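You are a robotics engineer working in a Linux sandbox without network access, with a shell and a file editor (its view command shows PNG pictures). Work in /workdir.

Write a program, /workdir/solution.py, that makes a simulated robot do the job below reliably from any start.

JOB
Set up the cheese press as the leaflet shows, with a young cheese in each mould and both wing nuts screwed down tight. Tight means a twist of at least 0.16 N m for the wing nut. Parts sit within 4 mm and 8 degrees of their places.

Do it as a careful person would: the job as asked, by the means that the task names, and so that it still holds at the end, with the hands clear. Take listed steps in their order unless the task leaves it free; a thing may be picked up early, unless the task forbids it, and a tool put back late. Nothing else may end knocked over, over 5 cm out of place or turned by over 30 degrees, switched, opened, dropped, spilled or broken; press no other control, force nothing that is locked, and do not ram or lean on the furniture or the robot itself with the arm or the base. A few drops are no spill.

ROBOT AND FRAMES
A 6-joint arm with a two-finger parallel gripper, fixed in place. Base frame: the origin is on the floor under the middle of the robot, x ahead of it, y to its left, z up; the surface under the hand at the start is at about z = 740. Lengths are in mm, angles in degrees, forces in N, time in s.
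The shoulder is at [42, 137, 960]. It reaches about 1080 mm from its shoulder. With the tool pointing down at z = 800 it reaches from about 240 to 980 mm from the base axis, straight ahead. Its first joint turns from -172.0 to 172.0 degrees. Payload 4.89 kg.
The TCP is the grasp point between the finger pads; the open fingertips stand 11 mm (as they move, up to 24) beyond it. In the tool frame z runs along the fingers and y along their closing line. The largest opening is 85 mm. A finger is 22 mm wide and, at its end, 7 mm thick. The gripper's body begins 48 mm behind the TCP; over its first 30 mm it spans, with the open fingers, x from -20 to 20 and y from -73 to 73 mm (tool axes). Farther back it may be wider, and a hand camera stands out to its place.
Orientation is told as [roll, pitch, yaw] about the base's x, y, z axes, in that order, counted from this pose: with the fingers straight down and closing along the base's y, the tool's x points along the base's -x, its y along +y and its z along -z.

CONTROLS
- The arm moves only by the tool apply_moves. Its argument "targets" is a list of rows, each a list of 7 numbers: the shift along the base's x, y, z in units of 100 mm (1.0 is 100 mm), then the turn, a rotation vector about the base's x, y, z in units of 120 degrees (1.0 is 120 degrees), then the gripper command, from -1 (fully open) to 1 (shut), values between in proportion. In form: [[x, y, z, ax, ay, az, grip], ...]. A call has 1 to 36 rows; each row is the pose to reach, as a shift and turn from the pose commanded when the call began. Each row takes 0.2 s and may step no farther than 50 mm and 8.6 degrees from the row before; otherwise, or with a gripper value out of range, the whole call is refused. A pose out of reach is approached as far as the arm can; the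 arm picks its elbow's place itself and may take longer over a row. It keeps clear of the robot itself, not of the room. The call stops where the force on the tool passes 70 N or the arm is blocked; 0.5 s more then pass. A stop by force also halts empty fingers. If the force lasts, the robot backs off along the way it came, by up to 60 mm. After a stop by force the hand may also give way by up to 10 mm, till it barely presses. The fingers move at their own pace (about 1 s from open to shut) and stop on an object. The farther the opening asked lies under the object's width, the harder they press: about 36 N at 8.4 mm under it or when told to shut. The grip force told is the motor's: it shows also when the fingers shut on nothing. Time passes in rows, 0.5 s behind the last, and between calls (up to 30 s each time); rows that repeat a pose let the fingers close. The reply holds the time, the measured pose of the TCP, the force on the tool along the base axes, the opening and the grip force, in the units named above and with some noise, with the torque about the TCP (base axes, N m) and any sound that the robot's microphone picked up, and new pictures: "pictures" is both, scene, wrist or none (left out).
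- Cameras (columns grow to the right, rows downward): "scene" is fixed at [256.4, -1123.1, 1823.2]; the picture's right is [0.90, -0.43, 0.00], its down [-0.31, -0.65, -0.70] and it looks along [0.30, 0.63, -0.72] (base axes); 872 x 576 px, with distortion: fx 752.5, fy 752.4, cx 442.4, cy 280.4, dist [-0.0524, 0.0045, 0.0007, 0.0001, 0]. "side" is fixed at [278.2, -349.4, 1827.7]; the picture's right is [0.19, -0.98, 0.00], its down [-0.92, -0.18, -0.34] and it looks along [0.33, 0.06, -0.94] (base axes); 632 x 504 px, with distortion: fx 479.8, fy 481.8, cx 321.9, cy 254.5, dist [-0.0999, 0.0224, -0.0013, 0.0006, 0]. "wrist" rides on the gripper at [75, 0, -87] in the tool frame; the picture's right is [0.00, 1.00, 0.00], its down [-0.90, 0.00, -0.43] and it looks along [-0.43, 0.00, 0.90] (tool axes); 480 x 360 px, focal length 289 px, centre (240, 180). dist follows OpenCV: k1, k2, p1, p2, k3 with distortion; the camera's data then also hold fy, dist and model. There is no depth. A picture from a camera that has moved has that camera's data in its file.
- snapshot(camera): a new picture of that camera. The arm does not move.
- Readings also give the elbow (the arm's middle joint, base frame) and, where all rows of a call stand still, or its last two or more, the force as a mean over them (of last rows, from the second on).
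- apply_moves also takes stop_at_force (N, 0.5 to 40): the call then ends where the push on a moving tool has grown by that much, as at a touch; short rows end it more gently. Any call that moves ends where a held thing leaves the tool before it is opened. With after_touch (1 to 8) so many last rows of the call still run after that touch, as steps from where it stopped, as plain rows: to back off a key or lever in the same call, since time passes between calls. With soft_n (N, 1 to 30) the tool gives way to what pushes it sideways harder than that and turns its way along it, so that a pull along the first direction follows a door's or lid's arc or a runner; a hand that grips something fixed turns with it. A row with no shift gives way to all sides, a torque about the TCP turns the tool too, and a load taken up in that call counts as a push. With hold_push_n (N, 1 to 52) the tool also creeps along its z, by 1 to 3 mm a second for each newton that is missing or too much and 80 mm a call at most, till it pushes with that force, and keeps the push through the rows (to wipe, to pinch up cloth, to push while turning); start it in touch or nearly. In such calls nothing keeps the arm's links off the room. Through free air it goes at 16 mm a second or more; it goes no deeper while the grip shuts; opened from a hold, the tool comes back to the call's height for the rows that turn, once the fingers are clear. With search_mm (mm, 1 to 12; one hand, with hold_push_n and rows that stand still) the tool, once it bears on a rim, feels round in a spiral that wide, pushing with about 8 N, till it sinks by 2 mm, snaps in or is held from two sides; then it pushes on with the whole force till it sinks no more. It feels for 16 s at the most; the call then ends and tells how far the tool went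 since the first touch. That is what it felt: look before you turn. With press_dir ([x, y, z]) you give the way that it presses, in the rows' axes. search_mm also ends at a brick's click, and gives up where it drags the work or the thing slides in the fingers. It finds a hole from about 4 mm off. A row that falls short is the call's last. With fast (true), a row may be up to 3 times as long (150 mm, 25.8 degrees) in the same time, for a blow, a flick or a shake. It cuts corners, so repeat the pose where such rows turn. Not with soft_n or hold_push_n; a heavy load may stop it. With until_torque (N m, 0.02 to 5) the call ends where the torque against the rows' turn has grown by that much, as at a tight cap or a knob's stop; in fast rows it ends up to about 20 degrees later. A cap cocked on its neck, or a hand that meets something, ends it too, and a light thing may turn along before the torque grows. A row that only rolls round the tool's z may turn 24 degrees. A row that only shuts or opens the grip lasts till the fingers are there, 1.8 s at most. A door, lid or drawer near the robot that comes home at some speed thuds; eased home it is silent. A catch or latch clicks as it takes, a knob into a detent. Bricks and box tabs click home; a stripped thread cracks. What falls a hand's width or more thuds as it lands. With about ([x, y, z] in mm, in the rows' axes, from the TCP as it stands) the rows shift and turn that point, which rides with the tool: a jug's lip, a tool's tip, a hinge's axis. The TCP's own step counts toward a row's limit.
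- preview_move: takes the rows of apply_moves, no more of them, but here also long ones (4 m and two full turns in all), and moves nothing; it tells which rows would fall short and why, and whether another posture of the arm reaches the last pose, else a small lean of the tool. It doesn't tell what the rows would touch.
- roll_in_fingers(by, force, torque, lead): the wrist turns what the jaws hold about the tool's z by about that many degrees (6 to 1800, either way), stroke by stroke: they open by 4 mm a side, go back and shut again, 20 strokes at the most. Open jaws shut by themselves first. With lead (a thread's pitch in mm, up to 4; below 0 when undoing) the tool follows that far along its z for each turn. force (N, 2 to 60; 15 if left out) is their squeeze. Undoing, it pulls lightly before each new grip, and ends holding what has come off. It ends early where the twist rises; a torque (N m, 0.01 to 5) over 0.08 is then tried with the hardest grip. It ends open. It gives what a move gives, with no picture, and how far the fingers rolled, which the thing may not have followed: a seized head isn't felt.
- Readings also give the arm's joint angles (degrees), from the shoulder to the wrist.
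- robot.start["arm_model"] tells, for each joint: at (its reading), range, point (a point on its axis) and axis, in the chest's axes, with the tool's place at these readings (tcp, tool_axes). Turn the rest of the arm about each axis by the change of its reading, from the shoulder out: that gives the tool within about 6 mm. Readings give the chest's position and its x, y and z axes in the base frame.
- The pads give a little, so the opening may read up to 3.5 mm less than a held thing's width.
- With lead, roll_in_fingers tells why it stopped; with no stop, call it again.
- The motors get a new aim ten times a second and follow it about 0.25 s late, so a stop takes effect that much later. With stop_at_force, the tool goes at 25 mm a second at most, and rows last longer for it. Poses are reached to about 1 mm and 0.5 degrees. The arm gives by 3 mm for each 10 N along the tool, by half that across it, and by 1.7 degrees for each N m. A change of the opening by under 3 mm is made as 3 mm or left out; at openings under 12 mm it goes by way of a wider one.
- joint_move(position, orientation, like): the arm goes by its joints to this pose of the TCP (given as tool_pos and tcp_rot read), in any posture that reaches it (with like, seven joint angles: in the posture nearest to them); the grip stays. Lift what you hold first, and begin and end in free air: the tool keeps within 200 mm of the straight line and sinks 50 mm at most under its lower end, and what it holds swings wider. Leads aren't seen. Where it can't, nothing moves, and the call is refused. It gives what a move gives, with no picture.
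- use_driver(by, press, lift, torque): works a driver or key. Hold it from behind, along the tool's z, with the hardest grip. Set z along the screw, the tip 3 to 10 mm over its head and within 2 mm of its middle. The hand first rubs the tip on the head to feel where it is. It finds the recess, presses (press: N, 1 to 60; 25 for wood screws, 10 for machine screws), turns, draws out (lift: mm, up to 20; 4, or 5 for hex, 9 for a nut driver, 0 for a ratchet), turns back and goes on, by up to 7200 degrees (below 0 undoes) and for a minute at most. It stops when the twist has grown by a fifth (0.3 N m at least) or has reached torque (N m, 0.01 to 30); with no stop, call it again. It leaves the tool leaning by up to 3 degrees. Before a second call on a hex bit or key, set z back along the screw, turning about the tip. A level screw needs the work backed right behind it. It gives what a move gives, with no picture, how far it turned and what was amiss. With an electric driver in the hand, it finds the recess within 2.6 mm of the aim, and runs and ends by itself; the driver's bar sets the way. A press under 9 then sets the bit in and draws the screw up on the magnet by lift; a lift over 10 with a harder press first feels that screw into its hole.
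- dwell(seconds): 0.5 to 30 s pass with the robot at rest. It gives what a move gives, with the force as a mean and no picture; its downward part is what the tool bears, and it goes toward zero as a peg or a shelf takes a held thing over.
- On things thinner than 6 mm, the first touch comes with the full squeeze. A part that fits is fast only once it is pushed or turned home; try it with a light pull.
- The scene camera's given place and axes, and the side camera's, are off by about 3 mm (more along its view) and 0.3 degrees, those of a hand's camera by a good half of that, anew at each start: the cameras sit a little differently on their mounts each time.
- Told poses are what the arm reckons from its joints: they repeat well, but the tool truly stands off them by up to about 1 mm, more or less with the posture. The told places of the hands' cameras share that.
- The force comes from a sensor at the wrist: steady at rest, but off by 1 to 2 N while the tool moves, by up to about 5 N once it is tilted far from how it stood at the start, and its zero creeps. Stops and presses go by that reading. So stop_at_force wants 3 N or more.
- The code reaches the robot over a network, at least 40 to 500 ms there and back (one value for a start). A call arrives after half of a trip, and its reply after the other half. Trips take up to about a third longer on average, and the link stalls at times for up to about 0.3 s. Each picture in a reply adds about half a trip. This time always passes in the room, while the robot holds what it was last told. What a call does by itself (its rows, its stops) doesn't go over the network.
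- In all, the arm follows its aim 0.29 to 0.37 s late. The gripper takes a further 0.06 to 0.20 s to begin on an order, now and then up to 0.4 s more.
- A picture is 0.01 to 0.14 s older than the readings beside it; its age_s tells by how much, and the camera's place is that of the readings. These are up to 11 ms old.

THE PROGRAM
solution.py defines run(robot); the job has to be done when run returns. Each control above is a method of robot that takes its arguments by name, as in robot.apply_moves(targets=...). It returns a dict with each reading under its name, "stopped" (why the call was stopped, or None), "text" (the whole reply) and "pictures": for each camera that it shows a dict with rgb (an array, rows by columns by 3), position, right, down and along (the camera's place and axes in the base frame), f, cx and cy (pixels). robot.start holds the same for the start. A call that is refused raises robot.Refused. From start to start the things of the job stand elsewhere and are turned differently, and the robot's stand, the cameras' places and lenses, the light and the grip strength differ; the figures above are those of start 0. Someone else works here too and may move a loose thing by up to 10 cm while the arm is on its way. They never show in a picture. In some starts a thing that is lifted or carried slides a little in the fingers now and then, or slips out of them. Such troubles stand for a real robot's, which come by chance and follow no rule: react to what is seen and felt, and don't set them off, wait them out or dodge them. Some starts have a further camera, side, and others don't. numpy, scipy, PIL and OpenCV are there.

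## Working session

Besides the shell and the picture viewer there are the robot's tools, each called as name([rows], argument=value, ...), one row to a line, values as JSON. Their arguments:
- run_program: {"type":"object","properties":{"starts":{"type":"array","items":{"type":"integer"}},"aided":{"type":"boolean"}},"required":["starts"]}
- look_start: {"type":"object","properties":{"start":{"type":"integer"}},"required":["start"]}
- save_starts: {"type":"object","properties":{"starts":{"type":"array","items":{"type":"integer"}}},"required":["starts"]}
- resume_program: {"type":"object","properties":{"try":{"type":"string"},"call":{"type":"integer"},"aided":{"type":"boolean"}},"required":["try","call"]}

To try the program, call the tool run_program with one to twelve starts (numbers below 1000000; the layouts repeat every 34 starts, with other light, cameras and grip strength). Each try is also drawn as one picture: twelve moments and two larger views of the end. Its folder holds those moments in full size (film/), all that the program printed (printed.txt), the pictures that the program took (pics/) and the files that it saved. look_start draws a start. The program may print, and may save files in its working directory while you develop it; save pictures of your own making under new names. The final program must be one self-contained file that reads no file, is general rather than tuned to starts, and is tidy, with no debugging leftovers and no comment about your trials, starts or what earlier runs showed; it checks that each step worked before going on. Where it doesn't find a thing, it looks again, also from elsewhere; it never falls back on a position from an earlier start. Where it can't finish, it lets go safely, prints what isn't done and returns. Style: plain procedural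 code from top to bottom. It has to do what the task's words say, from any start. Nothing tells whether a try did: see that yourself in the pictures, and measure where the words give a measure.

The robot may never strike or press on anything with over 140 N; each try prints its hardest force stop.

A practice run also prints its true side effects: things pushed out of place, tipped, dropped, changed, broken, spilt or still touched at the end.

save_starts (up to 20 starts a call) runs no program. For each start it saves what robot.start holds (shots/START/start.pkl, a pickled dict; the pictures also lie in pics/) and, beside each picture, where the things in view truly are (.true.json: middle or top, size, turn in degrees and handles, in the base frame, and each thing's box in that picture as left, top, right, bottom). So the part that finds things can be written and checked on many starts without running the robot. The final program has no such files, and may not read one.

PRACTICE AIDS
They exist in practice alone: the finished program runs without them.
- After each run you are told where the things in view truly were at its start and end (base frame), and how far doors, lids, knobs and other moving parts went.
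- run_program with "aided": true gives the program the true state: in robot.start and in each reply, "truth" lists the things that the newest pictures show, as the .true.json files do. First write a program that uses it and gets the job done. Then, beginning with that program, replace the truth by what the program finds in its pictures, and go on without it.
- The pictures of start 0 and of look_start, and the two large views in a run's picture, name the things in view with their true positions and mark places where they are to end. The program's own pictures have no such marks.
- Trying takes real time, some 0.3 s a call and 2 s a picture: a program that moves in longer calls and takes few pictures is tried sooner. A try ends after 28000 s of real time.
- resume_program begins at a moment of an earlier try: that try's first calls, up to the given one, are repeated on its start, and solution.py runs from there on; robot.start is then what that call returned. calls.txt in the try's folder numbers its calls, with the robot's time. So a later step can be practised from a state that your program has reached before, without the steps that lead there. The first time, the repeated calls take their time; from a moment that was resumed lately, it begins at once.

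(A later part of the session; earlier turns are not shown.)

```bash
cd /workdir && for s in 93 52; do echo "=== $s"; grep -v '^    [0-9]' runs/022_start$s/log.txt | cut -c1-220 | head -150; done
```

```text
=== 93
find_everything cpu 0
  detect slate [([787.1, 281.1, 740.0], 90, 0)]
  fit slate v1 [6, 6, 0, 0, 0, 3] s=0.72 moved [0.5, 0.5, 0.0] [0.0, 0.0, 0.3] at [787.6, 281.6, 740.0] err [-1.4, -0.4, 0.0] tilt 0.0/0 dyaw 0.4
search_table cpu 1
  fit slate v6 [6, 6, 0, 0, 0, 3] s=0.73 moved [-1.7, -0.1, 0.0] [0.0, 0.0, -0.1] at [785.9, 281.5, 740.0] err [-3.1, -0.5, 0.0] tilt 0.0/0 dyaw 0.2
  detect leaflet []
  detect tray [([572.8, 364.4, 740.0], 14, 0)]
  detect bar [([891.3, 281.4, 740.0], 92, 0)]
  detect mould [([889.3, 506.5, 740.0], 0, 0), ([892.3, 38.6, 740.0], 0, 0)]
  detect follower [([760.0, -117.2, 740.0], 0, 0), ([795.1, 509.9, 740.0], 0, 0)]
  detect cheese [([693.0, 605.8, 740.0], 0, 0), ([720.9, 71.0, 740.0], 0, 0)]
  detect spring [([759.8, 589.6, 740.0], 0, 0), ([982.7, 256.7, 740.0], 0, 0)]
  detect wing nut [([646.3, 508.6, 749.7], -49, 90), ([600.1, 76.1, 749.7], -73, 90)]
  detect leaflet []
  detect leaflet [([1059.2, -0.6, 740.0], 4, 0)]
feel_height cpu 17
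  fit slate v1 [4, 4, 2, 0, 0, 3] s=0.68 moved [0.9, 0.4, -0.0] [0.0, 0.0, 0.2] at [786.8, 282.0, 740.0] err [-2.2, -0.0, -0.0] tilt 0.0/0 dyaw 0.4
  lower short 11.7
  fit slate v6 [4.0, 4.0, 0, 0, 0, 8] s=0.36 moved [-0.1, -0.5, 0.0] [0.0, 0.0, 0.2] at [786.8, 281.4, 739.7] err [-2.2, -0.6, -0.3] tilt 0.0/0 dyaw 0.6
  fit slate v6 [2, 2, 0, 0.15, 0.15, 1] s=0.76 moved [1.7, -0.8, -0.0] [-0.2, 0.1, -0.3] at [788.3, 280.3, 739.7] err [-0.5, -1.4, -0.3] tilt 0.2/0 dyaw 0.4
  gauge_rods mount [73.32, -1.38, -84.65] [-20.07, -19.94, 88.43] table 739.7 wall 1194
  fit leaflet v12 [4.0, 4.0, 0, 0, 0, 8] s=0.59 moved [4.4, -1.4, 0.0] [0.0, 0.0, 0.1] at [1063.6, -2.0, 739.7] 
  fit tray v12 [4.0, 4.0, 0, 0, 0, 8] s=0.69 moved [2.9, -2.3, 0.0] [0.0, 0.0, -0.0] at [575.7, 362.1, 739.7] err [-0.3, -1.9, -0.6] tilt 0.0/0 dyaw 0.3
  fit bar v12 [4.0, 4.0, 0, 0, 0, 8] s=0.91 moved [3.4, -2.5, 0.0] [0.0, 0.0, 0.0] at [894.7, 278.9, 739.7] err [-0.3, -3.1, -0.3] tilt 0.0/0 dyaw -0.3
  fit mould v12 [4.0, 4.0, 0, 0, 0, 0] s=0.84 moved [3.2, -1.8, 0.0] [0.0, 0.0, 0.0] at [892.5, 504.7, 739.7] err [2.5, -2.3, -0.3] tilt 0.0/0
  fit follower v12 [4.0, 4.0, 0, 0, 0, 0] s=0.76 moved [3.3, -2.0, 0.0] [0.0, 0.0, 0.0] at [763.3, -119.2, 739.7] err [0.3, -2.2, -0.3] tilt 0.0/0
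  fit cheese v12 [4.0, 4.0, 0, 0, 0, 0] s=0.95 moved [3.2, -2.2, 0.0] [0.0, 0.0, 0.0] at [696.2, 603.6, 739.7] err [1.2, -2.4, -0.3] tilt 0.0/0
  fit spring v12 [4.0, 4.0, 0, 0, 0, 0] s=0.82 moved [3.0, -2.1, 0.0] [0.0, 0.0, 0.0] at [762.8, 587.5, 739.7] err [0.8, -2.5, -0.3] tilt 0.0/0
  fit wing nut v12 [4.0, 4.0, 0, 0, 0, 8] s=0.82 moved [3.1, -2.2, 0.0] [0.0, 0.0, 0.0] at [649.4, 506.5, 749.4] err [-0.2, -2.0, 0.4] tilt 90.0/90 dyaw -1.0
  fit mould v12 [4.0, 4.0, 0, 0, 0, 0] s=0.73 moved [3.6, -2.2, 0.0] [0.0, 0.0, 0.0] at [895.9, 36.4, 739.7] err [0.9, -2.6, -0.3] tilt 0.0/0
  fit follower v12 [4.0, 4.0, 0, 0, 0, 0] s=0.79 moved [3.1, -2.2, 0.0] [0.0, 0.0, 0.0] at [798.2, 507.7, 739.7] err [1.2, -2.3, -0.3] tilt 0.0/0
  fit cheese v12 [4.0, 4.0, 0, 0, 0, 0] s=0.90 moved [3.0, -2.3, 0.0] [0.0, 0.0, 0.0] at [723.9, 68.6, 739.7] err [-0.1, -2.4, -0.3] tilt 0.0/0
  fit spring v12 [4.0, 4.0, 0, 0, 0, 0] s=0.69 moved [3.9, -2.1, 0.0] [0.0, 0.0, 0.0] at [986.6, 254.6, 739.7] err [0.6, -3.4, -0.3] tilt 0.0/0
  fit wing nut v12 [4.0, 4.0, 0, 0, 0, 8] s=0.85 moved [3.0, -2.0, 0.0] [0.0, 0.0, 0.1] at [603.1, 74.1, 749.4] err [-0.8, -1.2, 0.4] tilt 90.0/90 dyaw -0.1
take mould tilt-24 c10 cpu 26
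  fit mould v1 [4.0, 4.0, 0, 0, 0, 0] s=0.80 moved [-2.3, 1.7, 0.0] [0.0, 0.0, 0.0] at [890.2, 506.4, 739.7] err [0.2, -0.6, -0.3] tilt 0.0/0
  fit mould v1 [4.0, 4.0, 0, 0, 0, 0] s=0.39 moved [-0.7, 0.3, 0.0] [0.0, 0.0, 0.0] at [891.8, 505.0, 739.7] err [1.8, -2.0, -0.3] tilt 0.0/0
  lower short 0.1
  fit mould v1 [1.5, 1.5, 0, 0, 0, 0] s=0.75 moved [0.3, 0.3, 0.0] [0.0, 0.0, 0.0] at [890.5, 506.7, 739.7] err [0.5, -0.3, -0.3] tilt 0.0/0
  fit mould v1 [1, 0.5, 0.1, 0.3, 0.3, 1] s=0.85 moved [0.0, 0.0, 0.1] [-0.0, -0.1, 0.1] at [890.5, 506.8, 739.8] err [0.5, -0.2, -0.2] tilt 0.2/0
put_down  cpu 27
  fit mould v1 [0.1, 0.1, 0.1, 0.1, 0.3, 0.2] s=0.81 moved [0.0, 0.0, 0.0] [-0.0, 0.0, 0.0] at [613.3, 205.2, 765.0] err [0.3, -0.7, 0.0] tilt 0.1/0
  check_grasp support 0.81/0.85 grasp [-22.8, 0.0, 59.3] err [0.3, -0.7, 0.0] tilt 0.1/0
  lower short 1.4
  fit mould v1 [4.0, 4.0, 0, 0, 0, 0] s=0.90 moved [-0.5, -0.5, 0.0] [0.0, 0.0, 0.0] at [612.8, 204.8, 739.7] err [-0.2, -1.2, -0.3] tilt 0.0/0
  fit mould v1 [4.0, 4.0, 0, 0, 0, 0] s=0.90 moved [-0.5, -0.5, 0.0] [0.0, 0.0, 0.0] at [612.8, 204.8, 739.7] err [-0.2, -1.2, -0.3] tilt 0.0/0
take wing nut tilt30 c12 cpu 27
  fit wing nut v1 [4.0, 4.0, 0, 0, 0, 8] s=0.62 moved [0.3, 1.7, 0.0] [0.0, 0.0, 1.2] at [649.5, 508.4, 749.4] err [0.1, -0.2, 0.4] tilt 90.0/90 dyaw 0.1
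  fit wing nut v1 [4.0, 4.0, 0, 0, 0, 8] s=0.62 moved [0.3, 1.8, 0.0] [0.0, 0.0, 1.1] at [649.5, 508.4, 749.4] err [0.1, -0.2, 0.4] tilt 90.0/90 dyaw 0.1
  fit wing nut v1 [4.0, 4.0, 0, 0, 0, 8] s=0.62 moved [0.3, 1.7, 0.0] [-0.0, -0.0, 1.2] at [649.5, 508.4, 749.4] err [0.1, -0.2, 0.4] tilt 90.0/90 dyaw 0.1
  fit wing nut v1 [4.0, 4.0, 0, 0, 0, 8] s=0.62 moved [0.3, 1.8, 0.0] [0.0, -0.0, 1.1] at [649.5, 508.4, 749.4] err [0.1, -0.2, 0.4] tilt 90.0/90 dyaw 0.1
  fit wing nut v1 [4.0, 4.0, 0, 0, 0, 8] s=0.37 moved [0.6, 1.1, 0.0] [0.0, -0.0, -10.8] at [651.2, 505.8, 749.5] err [0.4, -0.9, 0.5] tilt 90.0/90 dyaw -11.8
  fit wing nut v1 [4.0, 4.0, 0, 0, 0, 8] s=0.40 moved [0.5, 1.1, 0.0] [0.0, -0.0, -5.1] at [650.6, 506.7, 749.5] err [0.4, -0.9, 0.5] tilt 90.0/90 dyaw -6.1
  fit wing nut v1 [4.0, 4.0, 0, 0, 0, 8] s=0.42 moved [0.8, 1.5, 0.0] [-0.0, -0.0, 5.3] at [649.5, 508.7, 749.5] err [0.6, -0.5, 0.5] tilt 90.0/90 dyaw 4.3
  fit wing nut v1 [4.0, 4.0, 0, 0, 0, 8] s=0.41 moved [0.6, 1.5, 0.0] [-0.0, -0.0, 4.4] at [649.3, 508.5, 749.5] err [0.4, -0.5, 0.5] tilt 90.0/90 dyaw 3.4
  fit wing nut v1 [4.0, 4.0, 0, 0, 0, 8] s=0.44 moved [4.8, 5.2, 0.0] [0.0, -0.0, 1.1] at [652.7, 510.6, 753.6] err [4.7, 3.2, -1.6] tilt 123.0/90 dyaw 0.0
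  fit wing nut v1 [4.0, 4.0, 0, 0, 0, 8] s=0.25 moved [0.3, 1.9, 0.0] [0.0, -0.0, 0.7] at [648.3, 507.3, 753.6] err [0.2, -0.1, -1.6] tilt 123.0/90 dyaw -0.3
  lower short 0.4
  fit wing nut v1 [1.5, 1.5, 0, 0, 0, 8] s=0.68 moved [0.4, 0.2, 0.0] [0.0, 0.0, 0.1] at [649.9, 508.6, 749.4] err [0.5, -0.1, 0.4] tilt 90.0/90 dyaw 0.3
  fit wing nut v1 [1, 0.5, 0.1, 6, 0.3, 1] s=0.70 moved [0.0, -0.1, -0.0] [-0.1, -0.1, -0.4] at [649.7, 508.7, 749.4] err [1.3, 0.1, 0.4] tilt 90.0/90 dyaw -0.1
put_down  cpu 28
  fit wing nut v1 [0.5, 0.1, 0.5, 0.1, 0.3, 0.2] s=0.72 moved [0.1, 0.1, -0.0] [0.1, -0.1, -0.0] at [738.4, -19.1, 764.0] err [0.4, -0.1, -1.7] tilt 0.0/4 dyaw -0.2
  check_grasp support 0.72/0.70 grasp [-11.8, -0.1, 25.5] err [0.4, -0.1, -1.7] tilt 0.0/4 dyaw -0.2
  lower short 0.4
  fit wing nut v1 [4.0, 4.0, 0, 0, 0, 8] s=0.76 moved [-0.8, -0.9, 0.0] [-0.0, 0.0, -0.2] at [737.5, -20.6, 739.7] err [-0.5, -0.6, 0.1] tilt 0.0/0 dyaw -0.2
  fit wing nut v1 [4.0, 4.0, 0, 0, 0, 8] s=0.77 moved [-0.8, -0.8, 0.0] [-0.0, 0.0, -0.2] at [737.5, -20.5, 739.7] err [-0.5, -0.5, 0.1] tilt 0.0/0 dyaw -0.2
take spring tilt20 c8 cpu 31
  fit spring v1 [4.0, 4.0, 0, 0, 0, 0] s=0.66 moved [-0.0, 2.1, 0.0] [0.0, 0.0, 0.0] at [986.6, 256.7, 739.7] err [0.6, -1.3, -0.3] tilt 0.0/0
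  fit spring v1 [4.0, 4.0, 0, 0, 0, 0] s=0.66 moved [-0.0, 2.0, 0.0] [0.0, 0.0, 0.0] at [986.6, 256.6, 739.7] err [0.6, -1.4, -0.3] tilt 0.0/0
  lower short 0.1
  fit spring v1 [1.5, 1.5, 0, 0, 0, 0] s=0.00 moved [0.0, 0.0, 0.0] [0.0, 0.0, 0.0] at [986.6, 256.7, 739.7] err [-72.4, -52.3, -0.3] tilt 0.0/0
!! take the spring has shifted
recover cpu 31
  fit spring v3 [4.0, 4.0, 0, 0, 0, 0] s=0.01 moved [0.2, 1.0, 0.0] [0.0, 0.0, 0.0] at [986.8, 257.7, 739.7] err [-72.2, -51.3, -0.3] tilt 0.0/0
  detect spring []
search_table cpu 34
  detect spring []
  detect spring []
  detect spring []
  detect spring [([967.4, -186.0, 749.7], 2, 90)]
drag_clear spring  cpu 42
  fit spring v1 [4.0, 4.0, 0, 0, 0, 8] s=0.68 moved [0.3, 2.1, 0.0] [-0.0, -0.0, -0.9] at [968.0, -183.9, 749.7] err [-90.6, -508.9, -6.3] tilt 90.0/0
  fit spring v1 [4.0, 4.0, 0, 0, 0, 8] s=0.29 moved [0.3, 0.2, 0.0] [-0.0, 0.0, -1.0] at [968.0, -185.8, 749.7] err [-90.6, -510.8, -6.3] tilt 90.0/0
  fit spring v1 [4.0, 4.0, 0, 0, 0, 8] s=0.68 moved [0.3, 2.1, 0.0] [0.0, 0.0, -0.9] at [968.0, -183.9, 749.7] err [-90.6, -508.9, -6.3] tilt 90.0/0
  fit spring v1 [4.0, 4.0, 0, 0, 0, 8] s=0.29 moved [0.3, 0.2, 0.0] [-0.0, -0.0, -1.0] at [968.0, -185.8, 749.7] err [-90.6, -510.8, -6.3] tilt 90.0/0
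  lower short 29.0
!! drag_clear the top of the spring was not felt
recover cpu 42
  fit follower v3 [4.0, 4.0, 0, 0, 0, 0] s=0.73 moved [-0.8, 1.7, 0.0] [0.0, 0.0, 0.0] at [762.5, -117.5, 739.7] err [-0.5, -0.5, -0.3] tilt 0.0/0
  fit mould v3 [4.0, 4.0, 0, 0, 0, 0] s=0.75 moved [-0.5, 2.5, 0.0] [0.0, 0.0, 0.0] at [895.4, 38.9, 739.7] err [0.4, -0.1, -0.3] tilt 0.0/0
  fit spring v3 [4.0, 4.0, 0, 0, 0, 8] s=0.42 moved [1.8, -0.6, 0.0] [-0.0, 0.0, -0.9] at [970.1, -184.5, 749.7] err [-88.8, -509.5, -6.3] tilt 90.0/0
  detect spring []
search_table cpu 44
  detect spring []
  detect spring []
  detect spring [([1057.8, 304.9, 739.7], 0, 0)]
take spring tilt36 c18 cpu 51
  fit spring v1 [4.0, 4.0, 0, 0, 0, 0] s=0.41 moved [-3.3, -0.1, 0.0] [0.0, 0.0, 0.0] at [1054.5, 304.8, 739.7] err [-4.5, -4.2, -0.3] tilt 0.0/0
  fit spring v1 [4.0, 4.0, 0, 0, 0, 0] s=0.37 moved [-1.2, 0.7, 0.0] [0.0, 0.0, 0.0] at [1056.6, 305.6, 739.7] err [-2.4, -3.4, -0.3] tilt 0.0/0
!! take the spring is not where it was
recover cpu 51
take spring tilt32 c13 cpu 53
  fit spring v1 [4.0, 4.0, 0, 0, 0, 0] s=0.63 moved [1.7, 3.5, 0.0] [0.0, 0.0, 0.0] at [1059.5, 308.5, 739.7] err [0.5, -0.5, -0.3] tilt 0.0/0
  fit spring v1 [4.0, 4.0, 0, 0, 0, 0] s=0.31 moved [-0.1, -0.4, 0.0] [0.0, 0.0, 0.0] at [1057.7, 304.5, 739.7] err [-1.3, -4.5, -0.3] tilt 0.0/0
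!! take no room to grip the spring
recover cpu 53
take spring tilt36 c14 cpu 56
  fit spring v1 [4.0, 4.0, 0, 0, 0, 0] s=0.53 moved [-0.2, -0.1, 0.0] [0.0, 0.0, 0.0] at [1059.3, 308.3, 739.7] err [0.3, -0.7, -0.3] tilt 0.0/0
  fit spring v1 [4.0, 4.0, 0, 0, 0, 0] s=0.53 moved [-0.2, -0.1, 0.0] [0.0, 0.0, 0.0] at [1059.3, 308.3, 739.7] err [0.3, -0.7, -0.3] tilt 0.0/0
  lower short 0.4
  fit spring v1 [1.5, 1.5, 0, 0, 0, 0] s=0.60 moved [1.5, 0.7, 0.0] [0.0, 0.0, 0.0] at [1060.8, 309.1, 739.7] err [1.8, 0.1, -0.3] tilt 0.0/0
  fit spring v1 [1, 0.5, 0.1, 0.3, 0.3, 1] s=0.74 moved [0.2, 0.1, 0.1] [-0.0, 0.0, -0.0] at [1060.9, 309.3, 739.8] err [1.9, 0.3, -0.2] tilt 0.0/0
put_down  cpu 56
  fit spring v1 [0.1, 0.1, 0.1, 0.1, 0.3, 0.2] s=0.72 moved [-0.0, -0.0, -0.0] [0.0, -0.0, -0.0] at [663.3, 130.5, 764.2] err [1.3, 0.5, -0.8] tilt 0.2/0
  check_grasp support 0.72/0.74 grasp [12.1, 0.0, 35.4] err [1.3, 0.5, -0.8] tilt 0.2/0
  lower short 0.8
  fit spring v1 [4.0, 4.0, 0, 0, 0, 0] s=0.62 moved [-1.2, -0.8, 0.0] [0.0, 0.0, 0.0] at [662.1, 129.5, 739.7] err [0.1, -0.5, -0.3] tilt 0.0/0
  fit spring v1 [4.0, 4.0, 0, 0, 0, 0] s=0.60 moved [-1.2, -0.9, 0.0] [0.0, 0.0, 0.0] at [662.1, 129.4, 739.7] err [0.1, -0.6, -0.3] tilt 0.0/0
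take wing nut tilt30 c12 cpu 57
  fit wing nut v1 [4.0, 4.0, 0, 0, 0, 8] s=0.67 moved [0.6, 0.7, 0.0] [0.0, 0.0, -0.9] at [603.7, 74.6, 749.4] err [-0.2, -0.6, 0.4] tilt 90.0/90 dyaw -1.0
  fit wing nut v1 [4.0, 4.0, 0, 0, 0, 8] s=0.67 moved [0.5, 0.7, 0.0] [0.0, 0.0, -0.8] at [603.7, 74.6, 749.4] err [-0.2, -0.5, 0.4] tilt 90.0/90 dyaw -0.9
  fit wing nut v1 [4.0, 4.0, 0, 0, 0, 8] s=0.67 moved [0.6, 0.7, 0.0] [0.0, 0.0, -0.9] at [603.7, 74.6, 749.4] err [-0.2, -0.6, 0.4] tilt 90.0/90 dyaw -1.0
  fit wing nut v1 [4.0, 4.0, 0, 0, 0, 8] s=0.67 moved [0.5, 0.7, 0.0] [0.0, 0.0, -0.8] at [603.7, 74.6, 749.4] err [-0.2, -0.5, 0.4] tilt 90.0/90 dyaw -0.9
  fit wing nut v1 [4.0, 4.0, 0, 0, 0, 8] s=0.37 moved [1.2, 0.6, 0.0] [-0.0, -0.0, -9.3] at [604.7, 72.9, 749.5] err [0.5, -0.6, 0.5] tilt 90.0/90 dyaw -9.4
  fit wing nut v1 [4.0, 4.0, 0, 0, 0, 8] s=0.39 moved [0.6, 0.5, 0.0] [0.0, 0.0, -1.7] at [603.7, 74.3, 749.5] err [-0.2, -0.7, 0.5] tilt 90.0/90 dyaw -1.8
  fit wing nut v1 [4.0, 4.0, 0, 0, 0, 8] s=0.43 moved [0.4, 0.8, 0.0] [-0.0, -0.0, 4.6] at [603.2, 75.7, 749.5] err [-0.3, -0.4, 0.5] tilt 90.0/90 dyaw 4.6
  fit wing nut v1 [4.0, 4.0, 0, 0, 0, 8] s=0.38 moved [0.5, 0.8, 0.0] [-0.0, -0.0, 1.9] at [603.4, 75.2, 749.5] err [-0.3, -0.4, 0.5] tilt 90.0/90 dyaw 1.8
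  fit wing nut v1 [4.0, 4.0, 0, 0, 0, 8] s=0.45 moved [6.2, 2.4, 0.0] [0.0, 0.0, -0.7] at [607.6, 75.9, 753.6] err [5.5, 1.2, -1.6] tilt 123.0/90 dyaw -0.8
  fit wing nut v1 [4.0, 4.0, 0, 0, 0, 8] s=0.25 moved [1.0, 0.6, 0.0] [-0.0, 0.0, -1.6] at [602.4, 73.9, 753.6] err [0.2, -0.6, -1.6] tilt 123.0/90 dyaw -1.7
  lower short 0.2
  fit wing nut v1 [1.5, 1.5, 0, 0, 0, 8] s=0.68 moved [-0.2, -0.1, 0.0] [0.0, 0.0, 0.5] at [603.4, 74.6, 749.4] err [-0.4, -0.6, 0.4] tilt 90.0/90 dyaw -0.5
  fit wing nut v1 [1, 0.5, 0.1, 6, 0.3, 1] s=0.68 moved [0.0, 0.0, 0.0] [-0.8, -0.2, -0.6] at [603.5, 74.6, 749.4] err [-0.5, -0.5, 0.4] tilt 90.0/90 dyaw -1.1
put_down  cpu 58
  fit wing nut v1 [0.1, 0.1, 0.1, 0.1, 0.3, 0.2] s=0.76 moved [0.0, -0.0, -0.0] [0.0, 0.0, 0.0] at [638.2, 54.9, 765.0] err [-0.7, -1.1, 1.4] tilt 0.2/1 dyaw 1.0
  check_grasp support 0.76/0.68 grasp [-10.5, 0.1, 24.2] err [-0.7, -1.1, 1.4] tilt 0.2/1 dyaw 1.0
  lower short 2.4
  fit wing nut v1 [4.0, 4.0, 0, 0, 0, 8] s=0.81 moved [0.0, -0.4, 0.0] [0.0, 0.0, -0.4] at [638.3, 54.9, 739.7] err [-0.7, -0.1, 0.1] tilt 0.0/0 dyaw 0.5
  fit wing nut v1 [4.0, 4.0, 0, 0, 0, 8] s=0.80 moved [0.0, -0.4, 0.0] [0.0, 0.0, -0.4] at [638.3, 54.9, 739.7] err [-0.7, -0.1, 0.1] tilt 0.0/0 dyaw 0.5
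put_in tray slate  cpu 58
take tray tilt0 c0 cpu 58
  fit tray v1 [4.0, 4.0, 0, 0, 0, 8] s=0.82 moved [-0.1, 1.4, 0.0] [0.0, 0.0, -0.1] at [575.5, 363.5, 739.7] err [-0.5, -0.5, -0.6] tilt 0.0/0 dyaw 0.2
  fit tray v1 [4.0, 4.0, 0, 0, 0, 8] s=0.82 moved [-0.1, 1.4, 0.0] [0.0, 0.0, -0.1] at [575.6, 363.5, 739.7] err [-0.4, -0.5, -0.6] tilt 0.0/0 dyaw 0.2
  lower short -0.0
  fit tray v1 [1.5, 1.5, 0, 0, 0, 8] s=0.64 moved [0.1, 0.3, 0.0] [0.0, 0.0, 0.2] at [575.7, 363.8, 739.7] err [-0.3, -0.2, -0.6] tilt 0.0/0 dyaw 0.3
  fit tray v1 [1, 0.5, 0.1, 0.3, 0.3, 1] s=0.65 moved [-0.1, 0.4, 0.1] [-0.3, 0.0, -0.3] at [575.6, 364.1, 739.9] err [-0.4, -0.8, -0.4] tilt 0.5/0 dyaw 0.0
insert tray slate   cpu 58
  fit tray v1 [0.5, 0.1, 0.5, 1.0, 0.3, 0.2] s=0.73 moved [0.1, -0.1, 0.2] [-0.1, -0.2, -0.1] at [788.4, 280.9, 796.3] err [-0.6, -0.1, -1.0] tilt 0.2/1 dyaw -0.9
  check_grasp support 0.73/0.65 grasp [-0.6, -43.9, 31.5] err [-0.6, -0.1, -1.0] tilt 0.2/1 dyaw -0.9
  check_base slate support 0.81
  lower short 1.9
=== 52
find_everything cpu 0
  detect slate [([742.1, 378.5, 740.0], 89, 0)]
  fit slate v1 [6, 6, 0, 0, 0, 3] s=0.86 moved [-0.6, -0.6, 0.0] [0.0, 0.0, -0.0] at [741.5, 377.9, 740.0] err [2.5, 1.9, 0.0] tilt 0.0/0 dyaw -0.1
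search_table cpu 1
  fit slate v6 [6, 6, 0, 0, 0, 3] s=0.84 moved [-4.3, -1.5, 0.0] [0.0, 0.0, -0.0] at [737.1, 376.4, 740.0] err [-1.9, 0.4, 0.0] tilt 0.0/0 dyaw -0.1
< truncated lines 158-171 >
...e_rods mount [73.35, 0.24, -87.26] [-19.69, -19.86, 88.28] table 740.3 wall 1112
  fit leaflet v6 [4.0, 4.0, 0, 0, 0, 8] s=0.83 moved [2.1, -0.1, 0.0] [0.0, 0.0, 0.0] at [988.8, 82.3, 740.3] 
  fit tray v6 [4.0, 4.0, 0, 0, 0, 8] s=0.72 moved [1.7, -0.3, 0.0] [0.0, 0.0, 0.0] at [559.3, 412.3, 740.3] err [0.3, 0.3, 0.0] tilt 0.0/0 dyaw 0.3
  fit bar v6 [4.0, 4.0, 0, 0, 0, 8] s=0.97 moved [1.9, -0.1, 0.0] [0.0, 0.0, 0.0] at [839.9, 365.3, 740.3] err [0.9, 0.3, 0.3] tilt 0.0/0 dyaw -0.2
  fit mould v6 [4.0, 4.0, 0, 0, 0, 0] s=0.83 moved [2.0, -0.3, 0.0] [0.0, 0.0, 0.0] at [746.2, 21.0, 740.3] err [1.2, -0.0, 0.3] tilt 0.0/0
  fit follower v6 [4.0, 4.0, 0, 0, 0, 0] s=0.83 moved [2.3, 0.1, 0.0] [0.0, 0.0, 0.0] at [924.3, 600.9, 740.3] err [1.3, 0.9, 0.3] tilt 0.0/0
  fit cheese v6 [4.0, 4.0, 0, 0, 0, 0] s=0.91 moved [2.0, -0.1, 0.0] [0.0, 0.0, 0.0] at [756.7, 151.8, 740.3] err [0.7, -0.2, 0.3] tilt 0.0/0
  fit spring v6 [4.0, 4.0, 0, 0, 0, 0] s=0.88 moved [1.6, -0.3, 0.0] [0.0, 0.0, 0.0] at [607.3, 624.4, 740.3] err [-0.7, 0.4, 0.3] tilt 0.0/0
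  fit wing nut v6 [4.0, 4.0, 0, 0, 0, 8] s=0.87 moved [1.8, -0.3, 0.0] [-0.0, -0.0, 0.0] at [471.6, 129.9, 750.0] err [-0.3, 0.1, 1.0] tilt 90.0/90 dyaw 0.4
  fit mould v6 [4.0, 4.0, 0, 0, 0, 0] s=0.80 moved [1.6, -0.1, 0.0] [0.0, 0.0, 0.0] at [735.0, 661.5, 740.3] err [1.0, 1.5, 0.3] tilt 0.0/0
  fit follower v6 [4.0, 4.0, 0, 0, 0, 0] s=0.77 moved [2.0, -0.3, 0.0] [0.0, 0.0, 0.0] at [616.1, 22.2, 740.3] err [1.1, 0.2, 0.3] tilt 0.0/0
  fit cheese v6 [4.0, 4.0, 0, 0, 0, 0] s=0.91 moved [1.7, -0.3, 0.0] [0.0, 0.0, 0.0] at [537.7, 577.5, 740.3] err [-0.3, 0.5, 0.3] tilt 0.0/0
  fit spring v6 [4.0, 4.0, 0, 0, 0, 0] s=0.85 moved [1.8, -0.4, 0.0] [0.0, 0.0, 0.0] at [583.0, 193.7, 740.3] err [-0.0, -0.3, 0.3] tilt 0.0/0
  fit wing nut v6 [4.0, 4.0, 0, 0, 0, 8] s=0.80 moved [2.3, 0.0, 0.0] [0.0, -0.0, 0.6] at [952.6, 354.8, 750.0] err [-0.3, 0.5, 1.0] tilt 90.0/90 dyaw -0.2
take follower tilt-58 c23 cpu 16
  fit follower v1 [4.0, 4.0, 0, 0, 0, 0] s=0.81 moved [-2.0, -0.5, 0.0] [0.0, 0.0, 0.0] at [922.2, 600.4, 740.3] err [-0.8, 0.4, 0.3] tilt 0.0/0
  fit follower v1 [4.0, 4.0, 0, 0, 0, 0] s=0.81 moved [-2.0, -0.5, 0.0] [0.0, 0.0, 0.0] at [922.2, 600.4, 740.3] err [-0.8, 0.4, 0.3] tilt 0.0/0
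  lower short 0.2
  fit follower v1 [1.5, 1.5, 0, 0, 0, 0] s=0.82 moved [0.0, -0.2, 0.0] [0.0, 0.0, 0.0] at [922.2, 600.2, 740.3] err [-0.8, 0.2, 0.3] tilt 0.0/0
  fit follower v1 [1, 0.5, 0.1, 0.3, 0.3, 1] s=0.68 moved [0.1, 0.1, 0.1] [0.1, 0.1, -0.0] at [922.3, 600.3, 740.4] err [-0.7, 0.3, 0.4] tilt 0.1/0
put_down  cpu 17
  fit follower v1 [0.1, 0.1, 0.1, 0.1, 0.3, 0.2] s=0.71 moved [0.0, -0.0, 0.0] [0.0, 0.0, -0.0] at [638.6, 126.3, 765.4] err [-0.2, 0.3, 0.4] tilt 0.4/0
  check_grasp support 0.71/0.68 grasp [-39.1, -0.1, 41.1] err [-0.2, 0.3, 0.4] tilt 0.4/0
  lower short 1.0
  fit follower v1 [4.0, 4.0, 0, 0, 0, 0] s=0.79 moved [-0.5, -0.0, 0.0] [0.0, 0.0, 0.0] at [638.1, 126.2, 740.3] err [-0.9, 0.2, 0.3] tilt 0.0/0
  fit follower v1 [4.0, 4.0, 0, 0, 0, 0] s=0.79 moved [-0.5, -0.0, 0.0] [0.0, 0.0, 0.0] at [638.1, 126.2, 740.3] err [-0.9, 0.2, 0.3] tilt 0.0/0
take wing nut tilt30 c12 cpu 18
  fit wing nut v1 [4.0, 4.0, 0, 0, 0, 8] s=0.80 moved [0.1, -0.1, 0.0] [-0.0, -0.0, 0.4] at [471.8, 129.8, 750.0] err [-0.2, -0.0, 1.0] tilt 90.0/90 dyaw 0.8
  fit wing nut v1 [4.0, 4.0, 0, 0, 0, 8] s=0.79 moved [0.1, -0.1, 0.0] [-0.0, -0.0, 0.4] at [471.8, 129.8, 750.0] err [-0.2, -0.0, 1.0] tilt 90.0/90 dyaw 0.8
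  fit wing nut v1 [4.0, 4.0, 0, 0, 0, 8] s=0.80 moved [0.1, -0.1, 0.0] [-0.0, -0.0, 0.4] at [471.8, 129.8, 750.0] err [-0.2, -0.0, 1.0] tilt 90.0/90 dyaw 0.8
  fit wing nut v1 [4.0, 4.0, 0, 0, 0, 8] s=0.79 moved [0.1, -0.1, 0.0] [-0.0, -0.0, 0.4] at [471.8, 129.8, 750.0] err [-0.2, -0.0, 1.0] tilt 90.0/90 dyaw 0.8
  fit wing nut v1 [4.0, 4.0, 0, 0, 0, 8] s=0.40 moved [0.6, -3.9, 0.0] [-0.0, 0.0, -6.5] at [471.0, 126.4, 750.1] err [0.3, -3.7, 1.1] tilt 90.0/90 dyaw -6.1
  fit wing nut v1 [4.0, 4.0, 0, 0, 0, 8] s=0.46 moved [0.1, -0.0, 0.0] [0.0, -0.0, -1.9] at [471.3, 130.0, 750.1] err [-0.2, 0.1, 1.1] tilt 90.0/90 dyaw -1.4
  fit wing nut v1 [4.0, 4.0, 0, 0, 0, 8] s=0.38 moved [0.1, -0.8, 0.0] [0.0, 0.0, 11.1] at [473.9, 128.9, 750.1] err [-0.2, -0.7, 1.1] tilt 90.0/90 dyaw 11.5
  fit wing nut v1 [4.0, 4.0, 0, 0, 0, 8] s=0.52 moved [0.1, -0.1, 0.0] [0.0, -0.0, 2.5] at [472.2, 129.8, 750.1] err [-0.2, 0.1, 1.1] tilt 90.0/90 dyaw 3.0
  fit wing nut v1 [4.0, 4.0, 0, 0, 0, 8] s=0.52 moved [-0.8, -6.0, 0.0] [-0.0, -0.0, -0.7] at [471.1, 125.8, 754.2] err [-1.1, -5.8, -1.0] tilt 123.0/90 dyaw -0.2
  fit wing nut v1 [4.0, 4.0, 0, 0, 0, 8] s=0.38 moved [-0.1, -0.6, 0.0] [0.0, 0.0, 3.2] at [472.3, 131.1, 754.2] err [-0.4, -0.5, -1.0] tilt 123.0/90 dyaw 3.7
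  lower short -0.0
  fit wing nut v1 [1.5, 1.5, 0, 0, 0, 8] s=0.83 moved [0.0, -0.5, 0.0] [0.0, 0.0, -0.6] at [471.7, 129.3, 750.0] err [-0.2, -0.5, 1.0] tilt 90.0/90 dyaw 0.3
  fit wing nut v1 [1, 0.5, 0.1, 6, 0.3, 1] s=0.83 moved [0.0, 0.1, -0.1] [0.0, 0.2, -0.4] at [471.7, 129.4, 749.9] err [-0.1, -0.4, 0.9] tilt 90.0/90 dyaw -0.1
put_down  cpu 18
  fit wing nut v1 [0.1, 0.1, 0.1, 0.1, 0.3, 0.2] s=0.78 moved [0.0, 0.0, 0.0] [0.0, -0.0, 0.0] at [538.4, 100.8, 765.8] err [0.3, -0.2, 0.1] tilt 0.3/1 dyaw 0.5
  check_grasp support 0.78/0.83 grasp [-11.1, -0.3, 24.4] err [0.3, -0.2, 0.1] tilt 0.3/1 dyaw 0.5
  lower short 1.0
  fit wing nut v1 [4.0, 4.0, 0, 0, 0, 8] s=0.86 moved [0.2, -0.1, 0.0] [-0.0, 0.0, -0.3] at [538.8, 101.1, 740.3] err [-0.2, -0.9, 0.7] tilt 0.0/0 dyaw 0.2
  fit wing nut v1 [4.0, 4.0, 0, 0, 0, 8] s=0.86 moved [0.2, -0.1, 0.0] [-0.0, 0.0, -0.3] at [538.8, 101.1, 740.3] err [-0.2, -0.9, 0.7] tilt 0.0/0 dyaw 0.2
take mould tilt16 c6 cpu 22
  fit mould v1 [4.0, 4.0, 0, 0, 0, 0] s=0.92 moved [-0.4, -0.6, 0.0] [0.0, 0.0, 0.0] at [734.7, 660.9, 740.3] err [0.7, 0.9, 0.3] tilt 0.0/0
  fit mould v1 [4.0, 4.0, 0, 0, 0, 0] s=0.92 moved [-0.4, -0.6, 0.0] [0.0, 0.0, 0.0] at [734.7, 660.9, 740.3] err [0.7, 0.9, 0.3] tilt 0.0/0
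  lower short -0.3
  fit mould v1 [1.5, 1.5, 0, 0, 0, 0] s=0.71 moved [0.7, -0.2, 0.0] [0.0, 0.0, 0.0] at [735.3, 660.7, 740.3] err [1.3, 0.7, 0.3] tilt 0.0/0
  fit mould v1 [1, 0.5, 0.1, 0.3, 0.3, 1] s=0.88 moved [0.1, 0.1, 0.1] [0.0, -0.0, 0.1] at [735.4, 660.9, 740.4] err [1.4, 0.9, 0.4] tilt 0.1/0
!! take the mould has left the fingers
recover cpu 23
  detect mould [([734.1, 661.2, 740.3], 0, 0)]
take mould tilt16 c6 cpu 27
  fit mould v1 [4.0, 4.0, 0, 0, 0, 0] s=0.91 moved [-0.2, -0.2, 0.0] [0.0, 0.0, 0.0] at [734.0, 661.0, 740.3] err [-0.0, 1.0, 0.3] tilt 0.0/0
  fit mould v1 [4.0, 4.0, 0, 0, 0, 0] s=0.91 moved [-0.2, -0.2, 0.0] [0.0, 0.0, 0.0] at [734.0, 661.0, 740.3] err [-0.0, 1.0, 0.3] tilt 0.0/0
  lower short -0.1
  fit mould v1 [1.5, 1.5, 0, 0, 0, 0] s=0.71 moved [0.2, -0.1, 0.0] [0.0, 0.0, 0.0] at [734.2, 660.9, 740.3] err [0.2, 0.9, 0.3] tilt 0.0/0
  fit mould v1 [1, 0.5, 0.1, 0.3, 0.3, 1] s=0.75 moved [0.0, 0.3, 0.1] [0.1, -0.1, -0.0] at [733.8, 661.8, 740.4] err [-0.2, 0.7, 0.4] tilt 0.2/0
put_down  cpu 27
  fit mould v1 [0.1, 0.1, 0.1, 0.1, 0.3, 0.2] s=0.73 moved [-0.0, 0.0, 0.1] [0.0, -0.1, -0.0] at [514.0, 225.6, 765.8] err [0.8, 0.7, 0.8] tilt 0.3/0
  check_grasp support 0.73/0.75 grasp [15.2, 0.2, 62.1] err [0.8, 0.7, 0.8] tilt 0.3/0
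  lower short 1.0
  fit mould v1 [4.0, 4.0, 0, 0, 0, 0] s=0.90 moved [-0.4, -0.5, 0.0] [0.0, 0.0, 0.0] at [513.2, 225.8, 740.3] err [0.2, -0.2, 0.3] tilt 0.0/0
  fit mould v1 [4.0, 4.0, 0, 0, 0, 0] s=0.90 moved [-0.4, -0.5, 0.0] [0.0, 0.0, 0.0] at [513.2, 225.8, 740.3] err [0.2, -0.2, 0.3] tilt 0.0/0
drag_clear wing nut  cpu 28
  fit wing nut v1 [4.0, 4.0, 0, 0, 0, 8] s=0.81 moved [0.6, -0.1, 0.0] [-0.0, -0.0, 0.9] at [953.3, 354.5, 750.0] err [0.3, 0.4, 1.0] tilt 90.0/90 dyaw 0.7
  fit wing nut v1 [4.0, 4.0, 0, 0, 0, 8] s=0.81 moved [0.6, -0.1, 0.0] [-0.0, 0.0, 0.9] at [953.3, 354.5, 750.0] err [0.3, 0.4, 1.0] tilt 90.0/90 dyaw 0.7
  fit wing nut v1 [4.0, 4.0, 0, 0, 0, 8] s=0.81 moved [0.6, -0.1, 0.0] [0.0, 0.0, 0.9] at [953.3, 354.5, 750.0] err [0.3, 0.4, 1.0] tilt 90.0/90 dyaw 0.7
  fit wing nut v1 [4.0, 4.0, 0, 0, 0, 8] s=0.81 moved [0.6, -0.1, 0.0] [0.0, 0.0, 0.9] at [953.3, 354.5, 750.0] err [0.3, 0.4, 1.0] tilt 90.0/90 dyaw 0.7
  fit wing nut v1 [4.0, 4.0, 0, 0, 0, 8] s=0.55 moved [0.7, -0.0, 0.0] [-0.0, -0.0, 1.2] at [953.4, 354.5, 750.1] err [0.4, 0.5, 1.1] tilt 90.0/90 dyaw 1.0
  fit wing nut v1 [4.0, 4.0, 0, 0, 0, 8] s=0.54 moved [0.7, -0.0, 0.0] [0.0, 0.0, 1.3] at [953.4, 354.5, 750.1] err [0.4, 0.5, 1.1] tilt 90.0/90 dyaw 1.0
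  fit wing nut v1 [4.0, 4.0, 0, 0, 0, 8] s=0.58 moved [1.0, -1.1, 0.0] [0.0, 0.0, -6.5] at [953.4, 354.9, 750.1] err [0.7, -0.7, 1.1] tilt 90.0/90 dyaw -6.7
  fit wing nut v1 [4.0, 4.0, 0, 0, 0, 8] s=0.55 moved [0.9, -0.8, 0.0] [-0.0, 0.0, -4.1] at [953.4, 354.7, 750.1] err [0.6, -0.3, 1.1] tilt 90.0/90 dyaw -4.3
  fit wing nut v1 [4.0, 4.0, 0, 0, 0, 8] s=0.43 moved [-0.4, -0.1, 0.0] [-0.0, -0.0, 3.2] at [954.2, 354.6, 754.2] err [-0.7, 0.4, -1.0] tilt 123.0/90 dyaw 2.9
  fit wing nut v1 [4.0, 4.0, 0, 0, 0, 8] s=0.43 moved [-0.4, -0.1, 0.0] [0.0, 0.0, 3.2] at [954.2, 354.6, 754.2] err [-0.7, 0.4, -1.0] tilt 123.0/90 dyaw 3.0
  lower short 3.4
  fit wing nut v1 [4.0, 4.0, 0, 0, 0, 8] s=0.18 moved [4.7, -3.1, 0.0] [0.0, 0.0, 2.8] at [948.6, 374.0, 750.0] err [-13.6, 14.4, 2.0] tilt 90.0/124 dyaw 2.5
  fit wing nut v1 [4.0, 4.0, 0, 0, 0, 8] s=0.10 moved [-1.4, 0.7, 0.0] [0.0, 0.0, 2.0] at [942.4, 377.9, 750.0] err [-19.7, 18.2, 2.0] tilt 90.0/124 dyaw 1.7
  fit wing nut v1 [4.0, 4.0, 0, 0, 0, 8] s=0.18 moved [4.7, -3.1, 0.0] [-0.0, 0.0, 2.8] at [948.6, 374.0, 750.0] err [-13.6, 14.4, 2.0] tilt 90.0/124 dyaw 2.5
  fit wing nut v1 [4.0, 4.0, 0, 0, 0, 8] s=0.10 moved [-1.4, 0.7, 0.0] [0.0, 0.0, 2.0] at [942.4, 377.9, 750.0] err [-19.7, 18.2, 2.0] tilt 90.0/124 dyaw 1.7
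  fit wing nut v1 [4.0, 4.0, 0, 0, 0, 8] s=0.23 moved [6.1, -2.0, 0.0] [0.0, 0.0, 4.7] at [950.1, 374.8, 750.1] err [-12.2, 15.5, 2.1] tilt 90.0/124 dyaw 4.4
  fit wing nut v1 [4.0, 4.0, 0, 0, 0, 8] s=0.12 moved [2.5, 0.5, 0.0] [0.0, 0.0, -2.4] at [946.1, 378.6, 750.1] err [-15.8, 18.0, 2.1] tilt 90.0/124 dyaw -2.7
  fit wing nut v1 [4.0, 4.0, 0, 0, 0, 8] s=0.25 moved [2.5, -3.9, 0.0] [-0.0, -0.0, 4.7] at [946.5, 372.8, 750.1] err [-15.8, 13.6, 2.1] tilt 90.0/124 dyaw 4.4
  fit wing nut v1 [4.0, 4.0, 0, 0, 0, 8] s=0.16 moved [-1.2, 0.9, 0.0] [0.0, -0.0, 3.6] at [942.8, 377.8, 750.1] err [-19.4, 18.4, 2.1] tilt 90.0/124 dyaw 3.3
  fit wing nut v1 [4.0, 4.0, 0, 0, 0, 8] s=0.18 moved [5.7, -1.7, 0.0] [0.0, 0.0, -5.3] at [951.1, 377.2, 754.2] err [-12.5, 15.8, 0.0] tilt 123.0/124 dyaw -5.6
  fit wing nut v1 [4.0, 4.0, 0, 0, 0, 8] s=0.14 moved [-0.2, -1.2, 0.0] [0.0, -0.0, 0.9] at [945.4, 376.8, 754.2] err [-18.4, 16.3, 0.0] tilt 123.0/124 dyaw 0.6
!! drag_clear the wing nut is not where it was
recover cpu 29
  fit wing nut v3 [4.0, 4.0, 0, 0, 0, 8] s=0.26 moved [1.6, -1.7, 0.0] [0.0, 0.0, 4.0] at [945.6, 375.1, 750.0] err [-16.6, 15.8, 2.0] tilt 90.0/124 dyaw 3.7
  detect wing nut [([964.7, 360.5, 754.2], 105, 123)]
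drag_clear wing nut  cpu 30
  fit wing nut v1 [4.0, 4.0, 0, 0, 0, 8] s=0.77 moved [-0.1, 0.0, 0.0] [0.0, -0.0, -0.2] at [964.6, 360.6, 754.2] err [0.8, 0.1, 0.0] tilt 123.0/124 dyaw 0.2
  fit wing nut v1 [4.0, 4.0, 0, 0, 0, 8] s=0.76 moved [-0.1, 0.1, 0.0] [0.0, 0.0, -0.0] at [964.6, 360.6, 754.2] err [0.8, 0.1, 0.0] tilt 123.0/124 dyaw 0.3
  fit wing nut v1 [4.0, 4.0, 0, 0, 0, 8] s=0.43 moved [1.3, -0.7, 0.0] [0.0, -0.0, -6.2] at [964.0, 360.6, 750.0] err [2.2, -0.6, 2.0] tilt 90.0/124 dyaw -5.8
  fit wing nut v1 [4.0, 4.0, 0, 0, 0, 8] s=0.41 moved [-0.2, -0.0, 0.0] [-0.0, 0.0, -0.9] at [962.8, 360.2, 750.0] err [0.7, 0.0, 2.0] tilt 90.0/124 dyaw -0.5
  fit wing nut v1 [4.0, 4.0, 0, 0, 0, 8] s=0.33 moved [-0.6, -0.3, 0.0] [-0.0, -0.0, -4.8] at [962.2, 360.7, 750.1] err [0.3, -0.2, 2.1] tilt 90.0/124 dyaw -4.5
  fit wing nut v1 [4.0, 4.0, 0, 0, 0, 8] s=0.34 moved [-0.6, -0.2, 0.0] [-0.0, 0.0, -4.5] at [962.1, 360.7, 750.1] err [0.3, -0.2, 2.1] tilt 90.0/124 dyaw -4.2
  fit wing nut v1 [4.0, 4.0, 0, 0, 0, 8] s=0.34 moved [1.6, -1.2, 0.0] [0.0, -0.0, -8.2] at [964.2, 360.4, 750.1] err [2.5, -1.1, 2.1] tilt 90.0/124 dyaw -7.9
  fit wing nut v1 [4.0, 4.0, 0, 0, 0, 8] s=0.32 moved [-0.3, -0.4, 0.0] [-0.0, 0.0, 0.1] at [962.7, 359.6, 750.1] err [0.6, -0.3, 2.1] tilt 90.0/124 dyaw 0.5
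  fit wing nut v1 [4.0, 4.0, 0, 0, 0, 8] s=0.77 moved [-0.1, 0.0, 0.0] [0.0, 0.0, -0.2] at [964.6, 360.6, 754.2] err [0.8, 0.1, 0.0] tilt 123.0/124 dyaw 0.2
  fit wing nut v1 [4.0, 4.0, 0, 0, 0, 8] s=0.76 moved [-0.1, 0.1, 0.0] [-0.0, 0.0, -0.0] at [964.6, 360.6, 754.2] err [0.8, 0.1, 0.0] tilt 123.0/124 dyaw 0.3
  lower short 4.4
  fit wing nut v1 [4.0, 4.0, 0, 0, 0, 8] s=0.16 moved [2.3, 1.9, 0.0] [0.0, -0.0, -7.8] at [951.4, 383.6, 754.2] err [-13.2, 14.9, 0.0] tilt 123.0/124 dyaw -6.6
  fit wing nut v1 [4.0, 4.0, 0, 0, 0, 8] s=0.13 moved [0.7, 0.7, 0.0] [-0.0, -0.0, 0.0] at [950.1, 381.1, 754.2] err [-14.7, 13.6, 0.0] tilt 123.0/124 dyaw 1.2
  fit wing nut v1 [4.0, 4.0, 0, 0, 0, 8] s=0.14 moved [2.8, 1.3, 0.0] [0.0, -0.0, 4.0] at [950.7, 380.5, 750.0] err [-12.6, 14.3, 2.0] tilt 90.0/124 dyaw 5.2
  fit wing nut v1 [4.0, 4.0, 0, 0, 0, 8] s=0.14 moved [-0.0, 0.8, 0.0] [0.0, -0.0, -0.5] at [947.6, 380.8, 750.0] err [-15.4, 13.7, 2.0] tilt 90.0/124 dyaw 0.7
  fit wing nut v1 [4.0, 4.0, 0, 0, 0, 8] s=0.19 moved [2.9, 2.0, 0.0] [0.0, -0.0, 5.2] at [950.9, 381.0, 750.1] err [-12.5, 14.9, 2.1] tilt 90.0/124 dyaw 6.4
  fit wing nut v1 [4.0, 4.0, 0, 0, 0, 8] s=0.12 moved [-0.5, 0.9, 0.0] [-0.0, -0.0, 3.3] at [947.3, 380.2, 750.1] err [-15.9, 13.8, 2.1] tilt 90.0/124 dyaw 4.5
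  fit wing nut v1 [4.0, 4.0, 0, 0, 0, 8] s=0.17 moved [0.5, 0.8, 0.0] [0.0, -0.0, -0.9] at [948.1, 380.9, 750.1] err [-14.9, 13.7, 2.1] tilt 90.0/124 dyaw 0.3
  fit wing nut v1 [4.0, 4.0, 0, 0, 0, 8] s=0.18 moved [-0.1, 0.6, 0.0] [-0.0, 0.0, 0.9] at [947.6, 380.3, 750.1] err [-15.5, 13.5, 2.1] tilt 90.0/124 dyaw 2.1
  fit wing nut v1 [4.0, 4.0, 0, 0, 0, 8] s=0.16 moved [2.3, 1.9, 0.0] [0.0, 0.0, -7.8] at [951.4, 383.6, 754.2] err [-13.2, 14.9, 0.0] tilt 123.0/124 dyaw -6.6
  fit wing nut v1 [4.0, 4.0, 0, 0, 0, 8] s=0.13 moved [0.7, 0.7, 0.0] [-0.0, 0.0, 0.0] at [950.1, 381.1, 754.2] err [-14.7, 13.6, 0.0] tilt 123.0/124 dyaw 1.2
!! drag_clear the wing nut is not where it was
recover cpu 31
  fit wing nut v3 [4.0, 4.0, 0, 0, 0, 8] s=0.32 moved [2.1, 1.3, 0.0] [0.0, -0.0, 1.2] at [951.5, 381.5, 754.2] err [-13.4, 14.2, 0.0] tilt 123.0/124 dyaw 2.4
  detect wing nut [([965.2, 367.2, 754.2], 104, 123)]
take wing nut tilt20 c8 cpu 33
!! take no free way for the arm
recover cpu 33
take wing nut tilt20 c8 cpu 33
!! take no free way for the arm
recover cpu 33
take wing nut tilt20 c8 cpu 34
!! take no free way for the arm
recover cpu 34
take wing nut tilt20 c8 cpu 34
!! take no free way for the arm
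```

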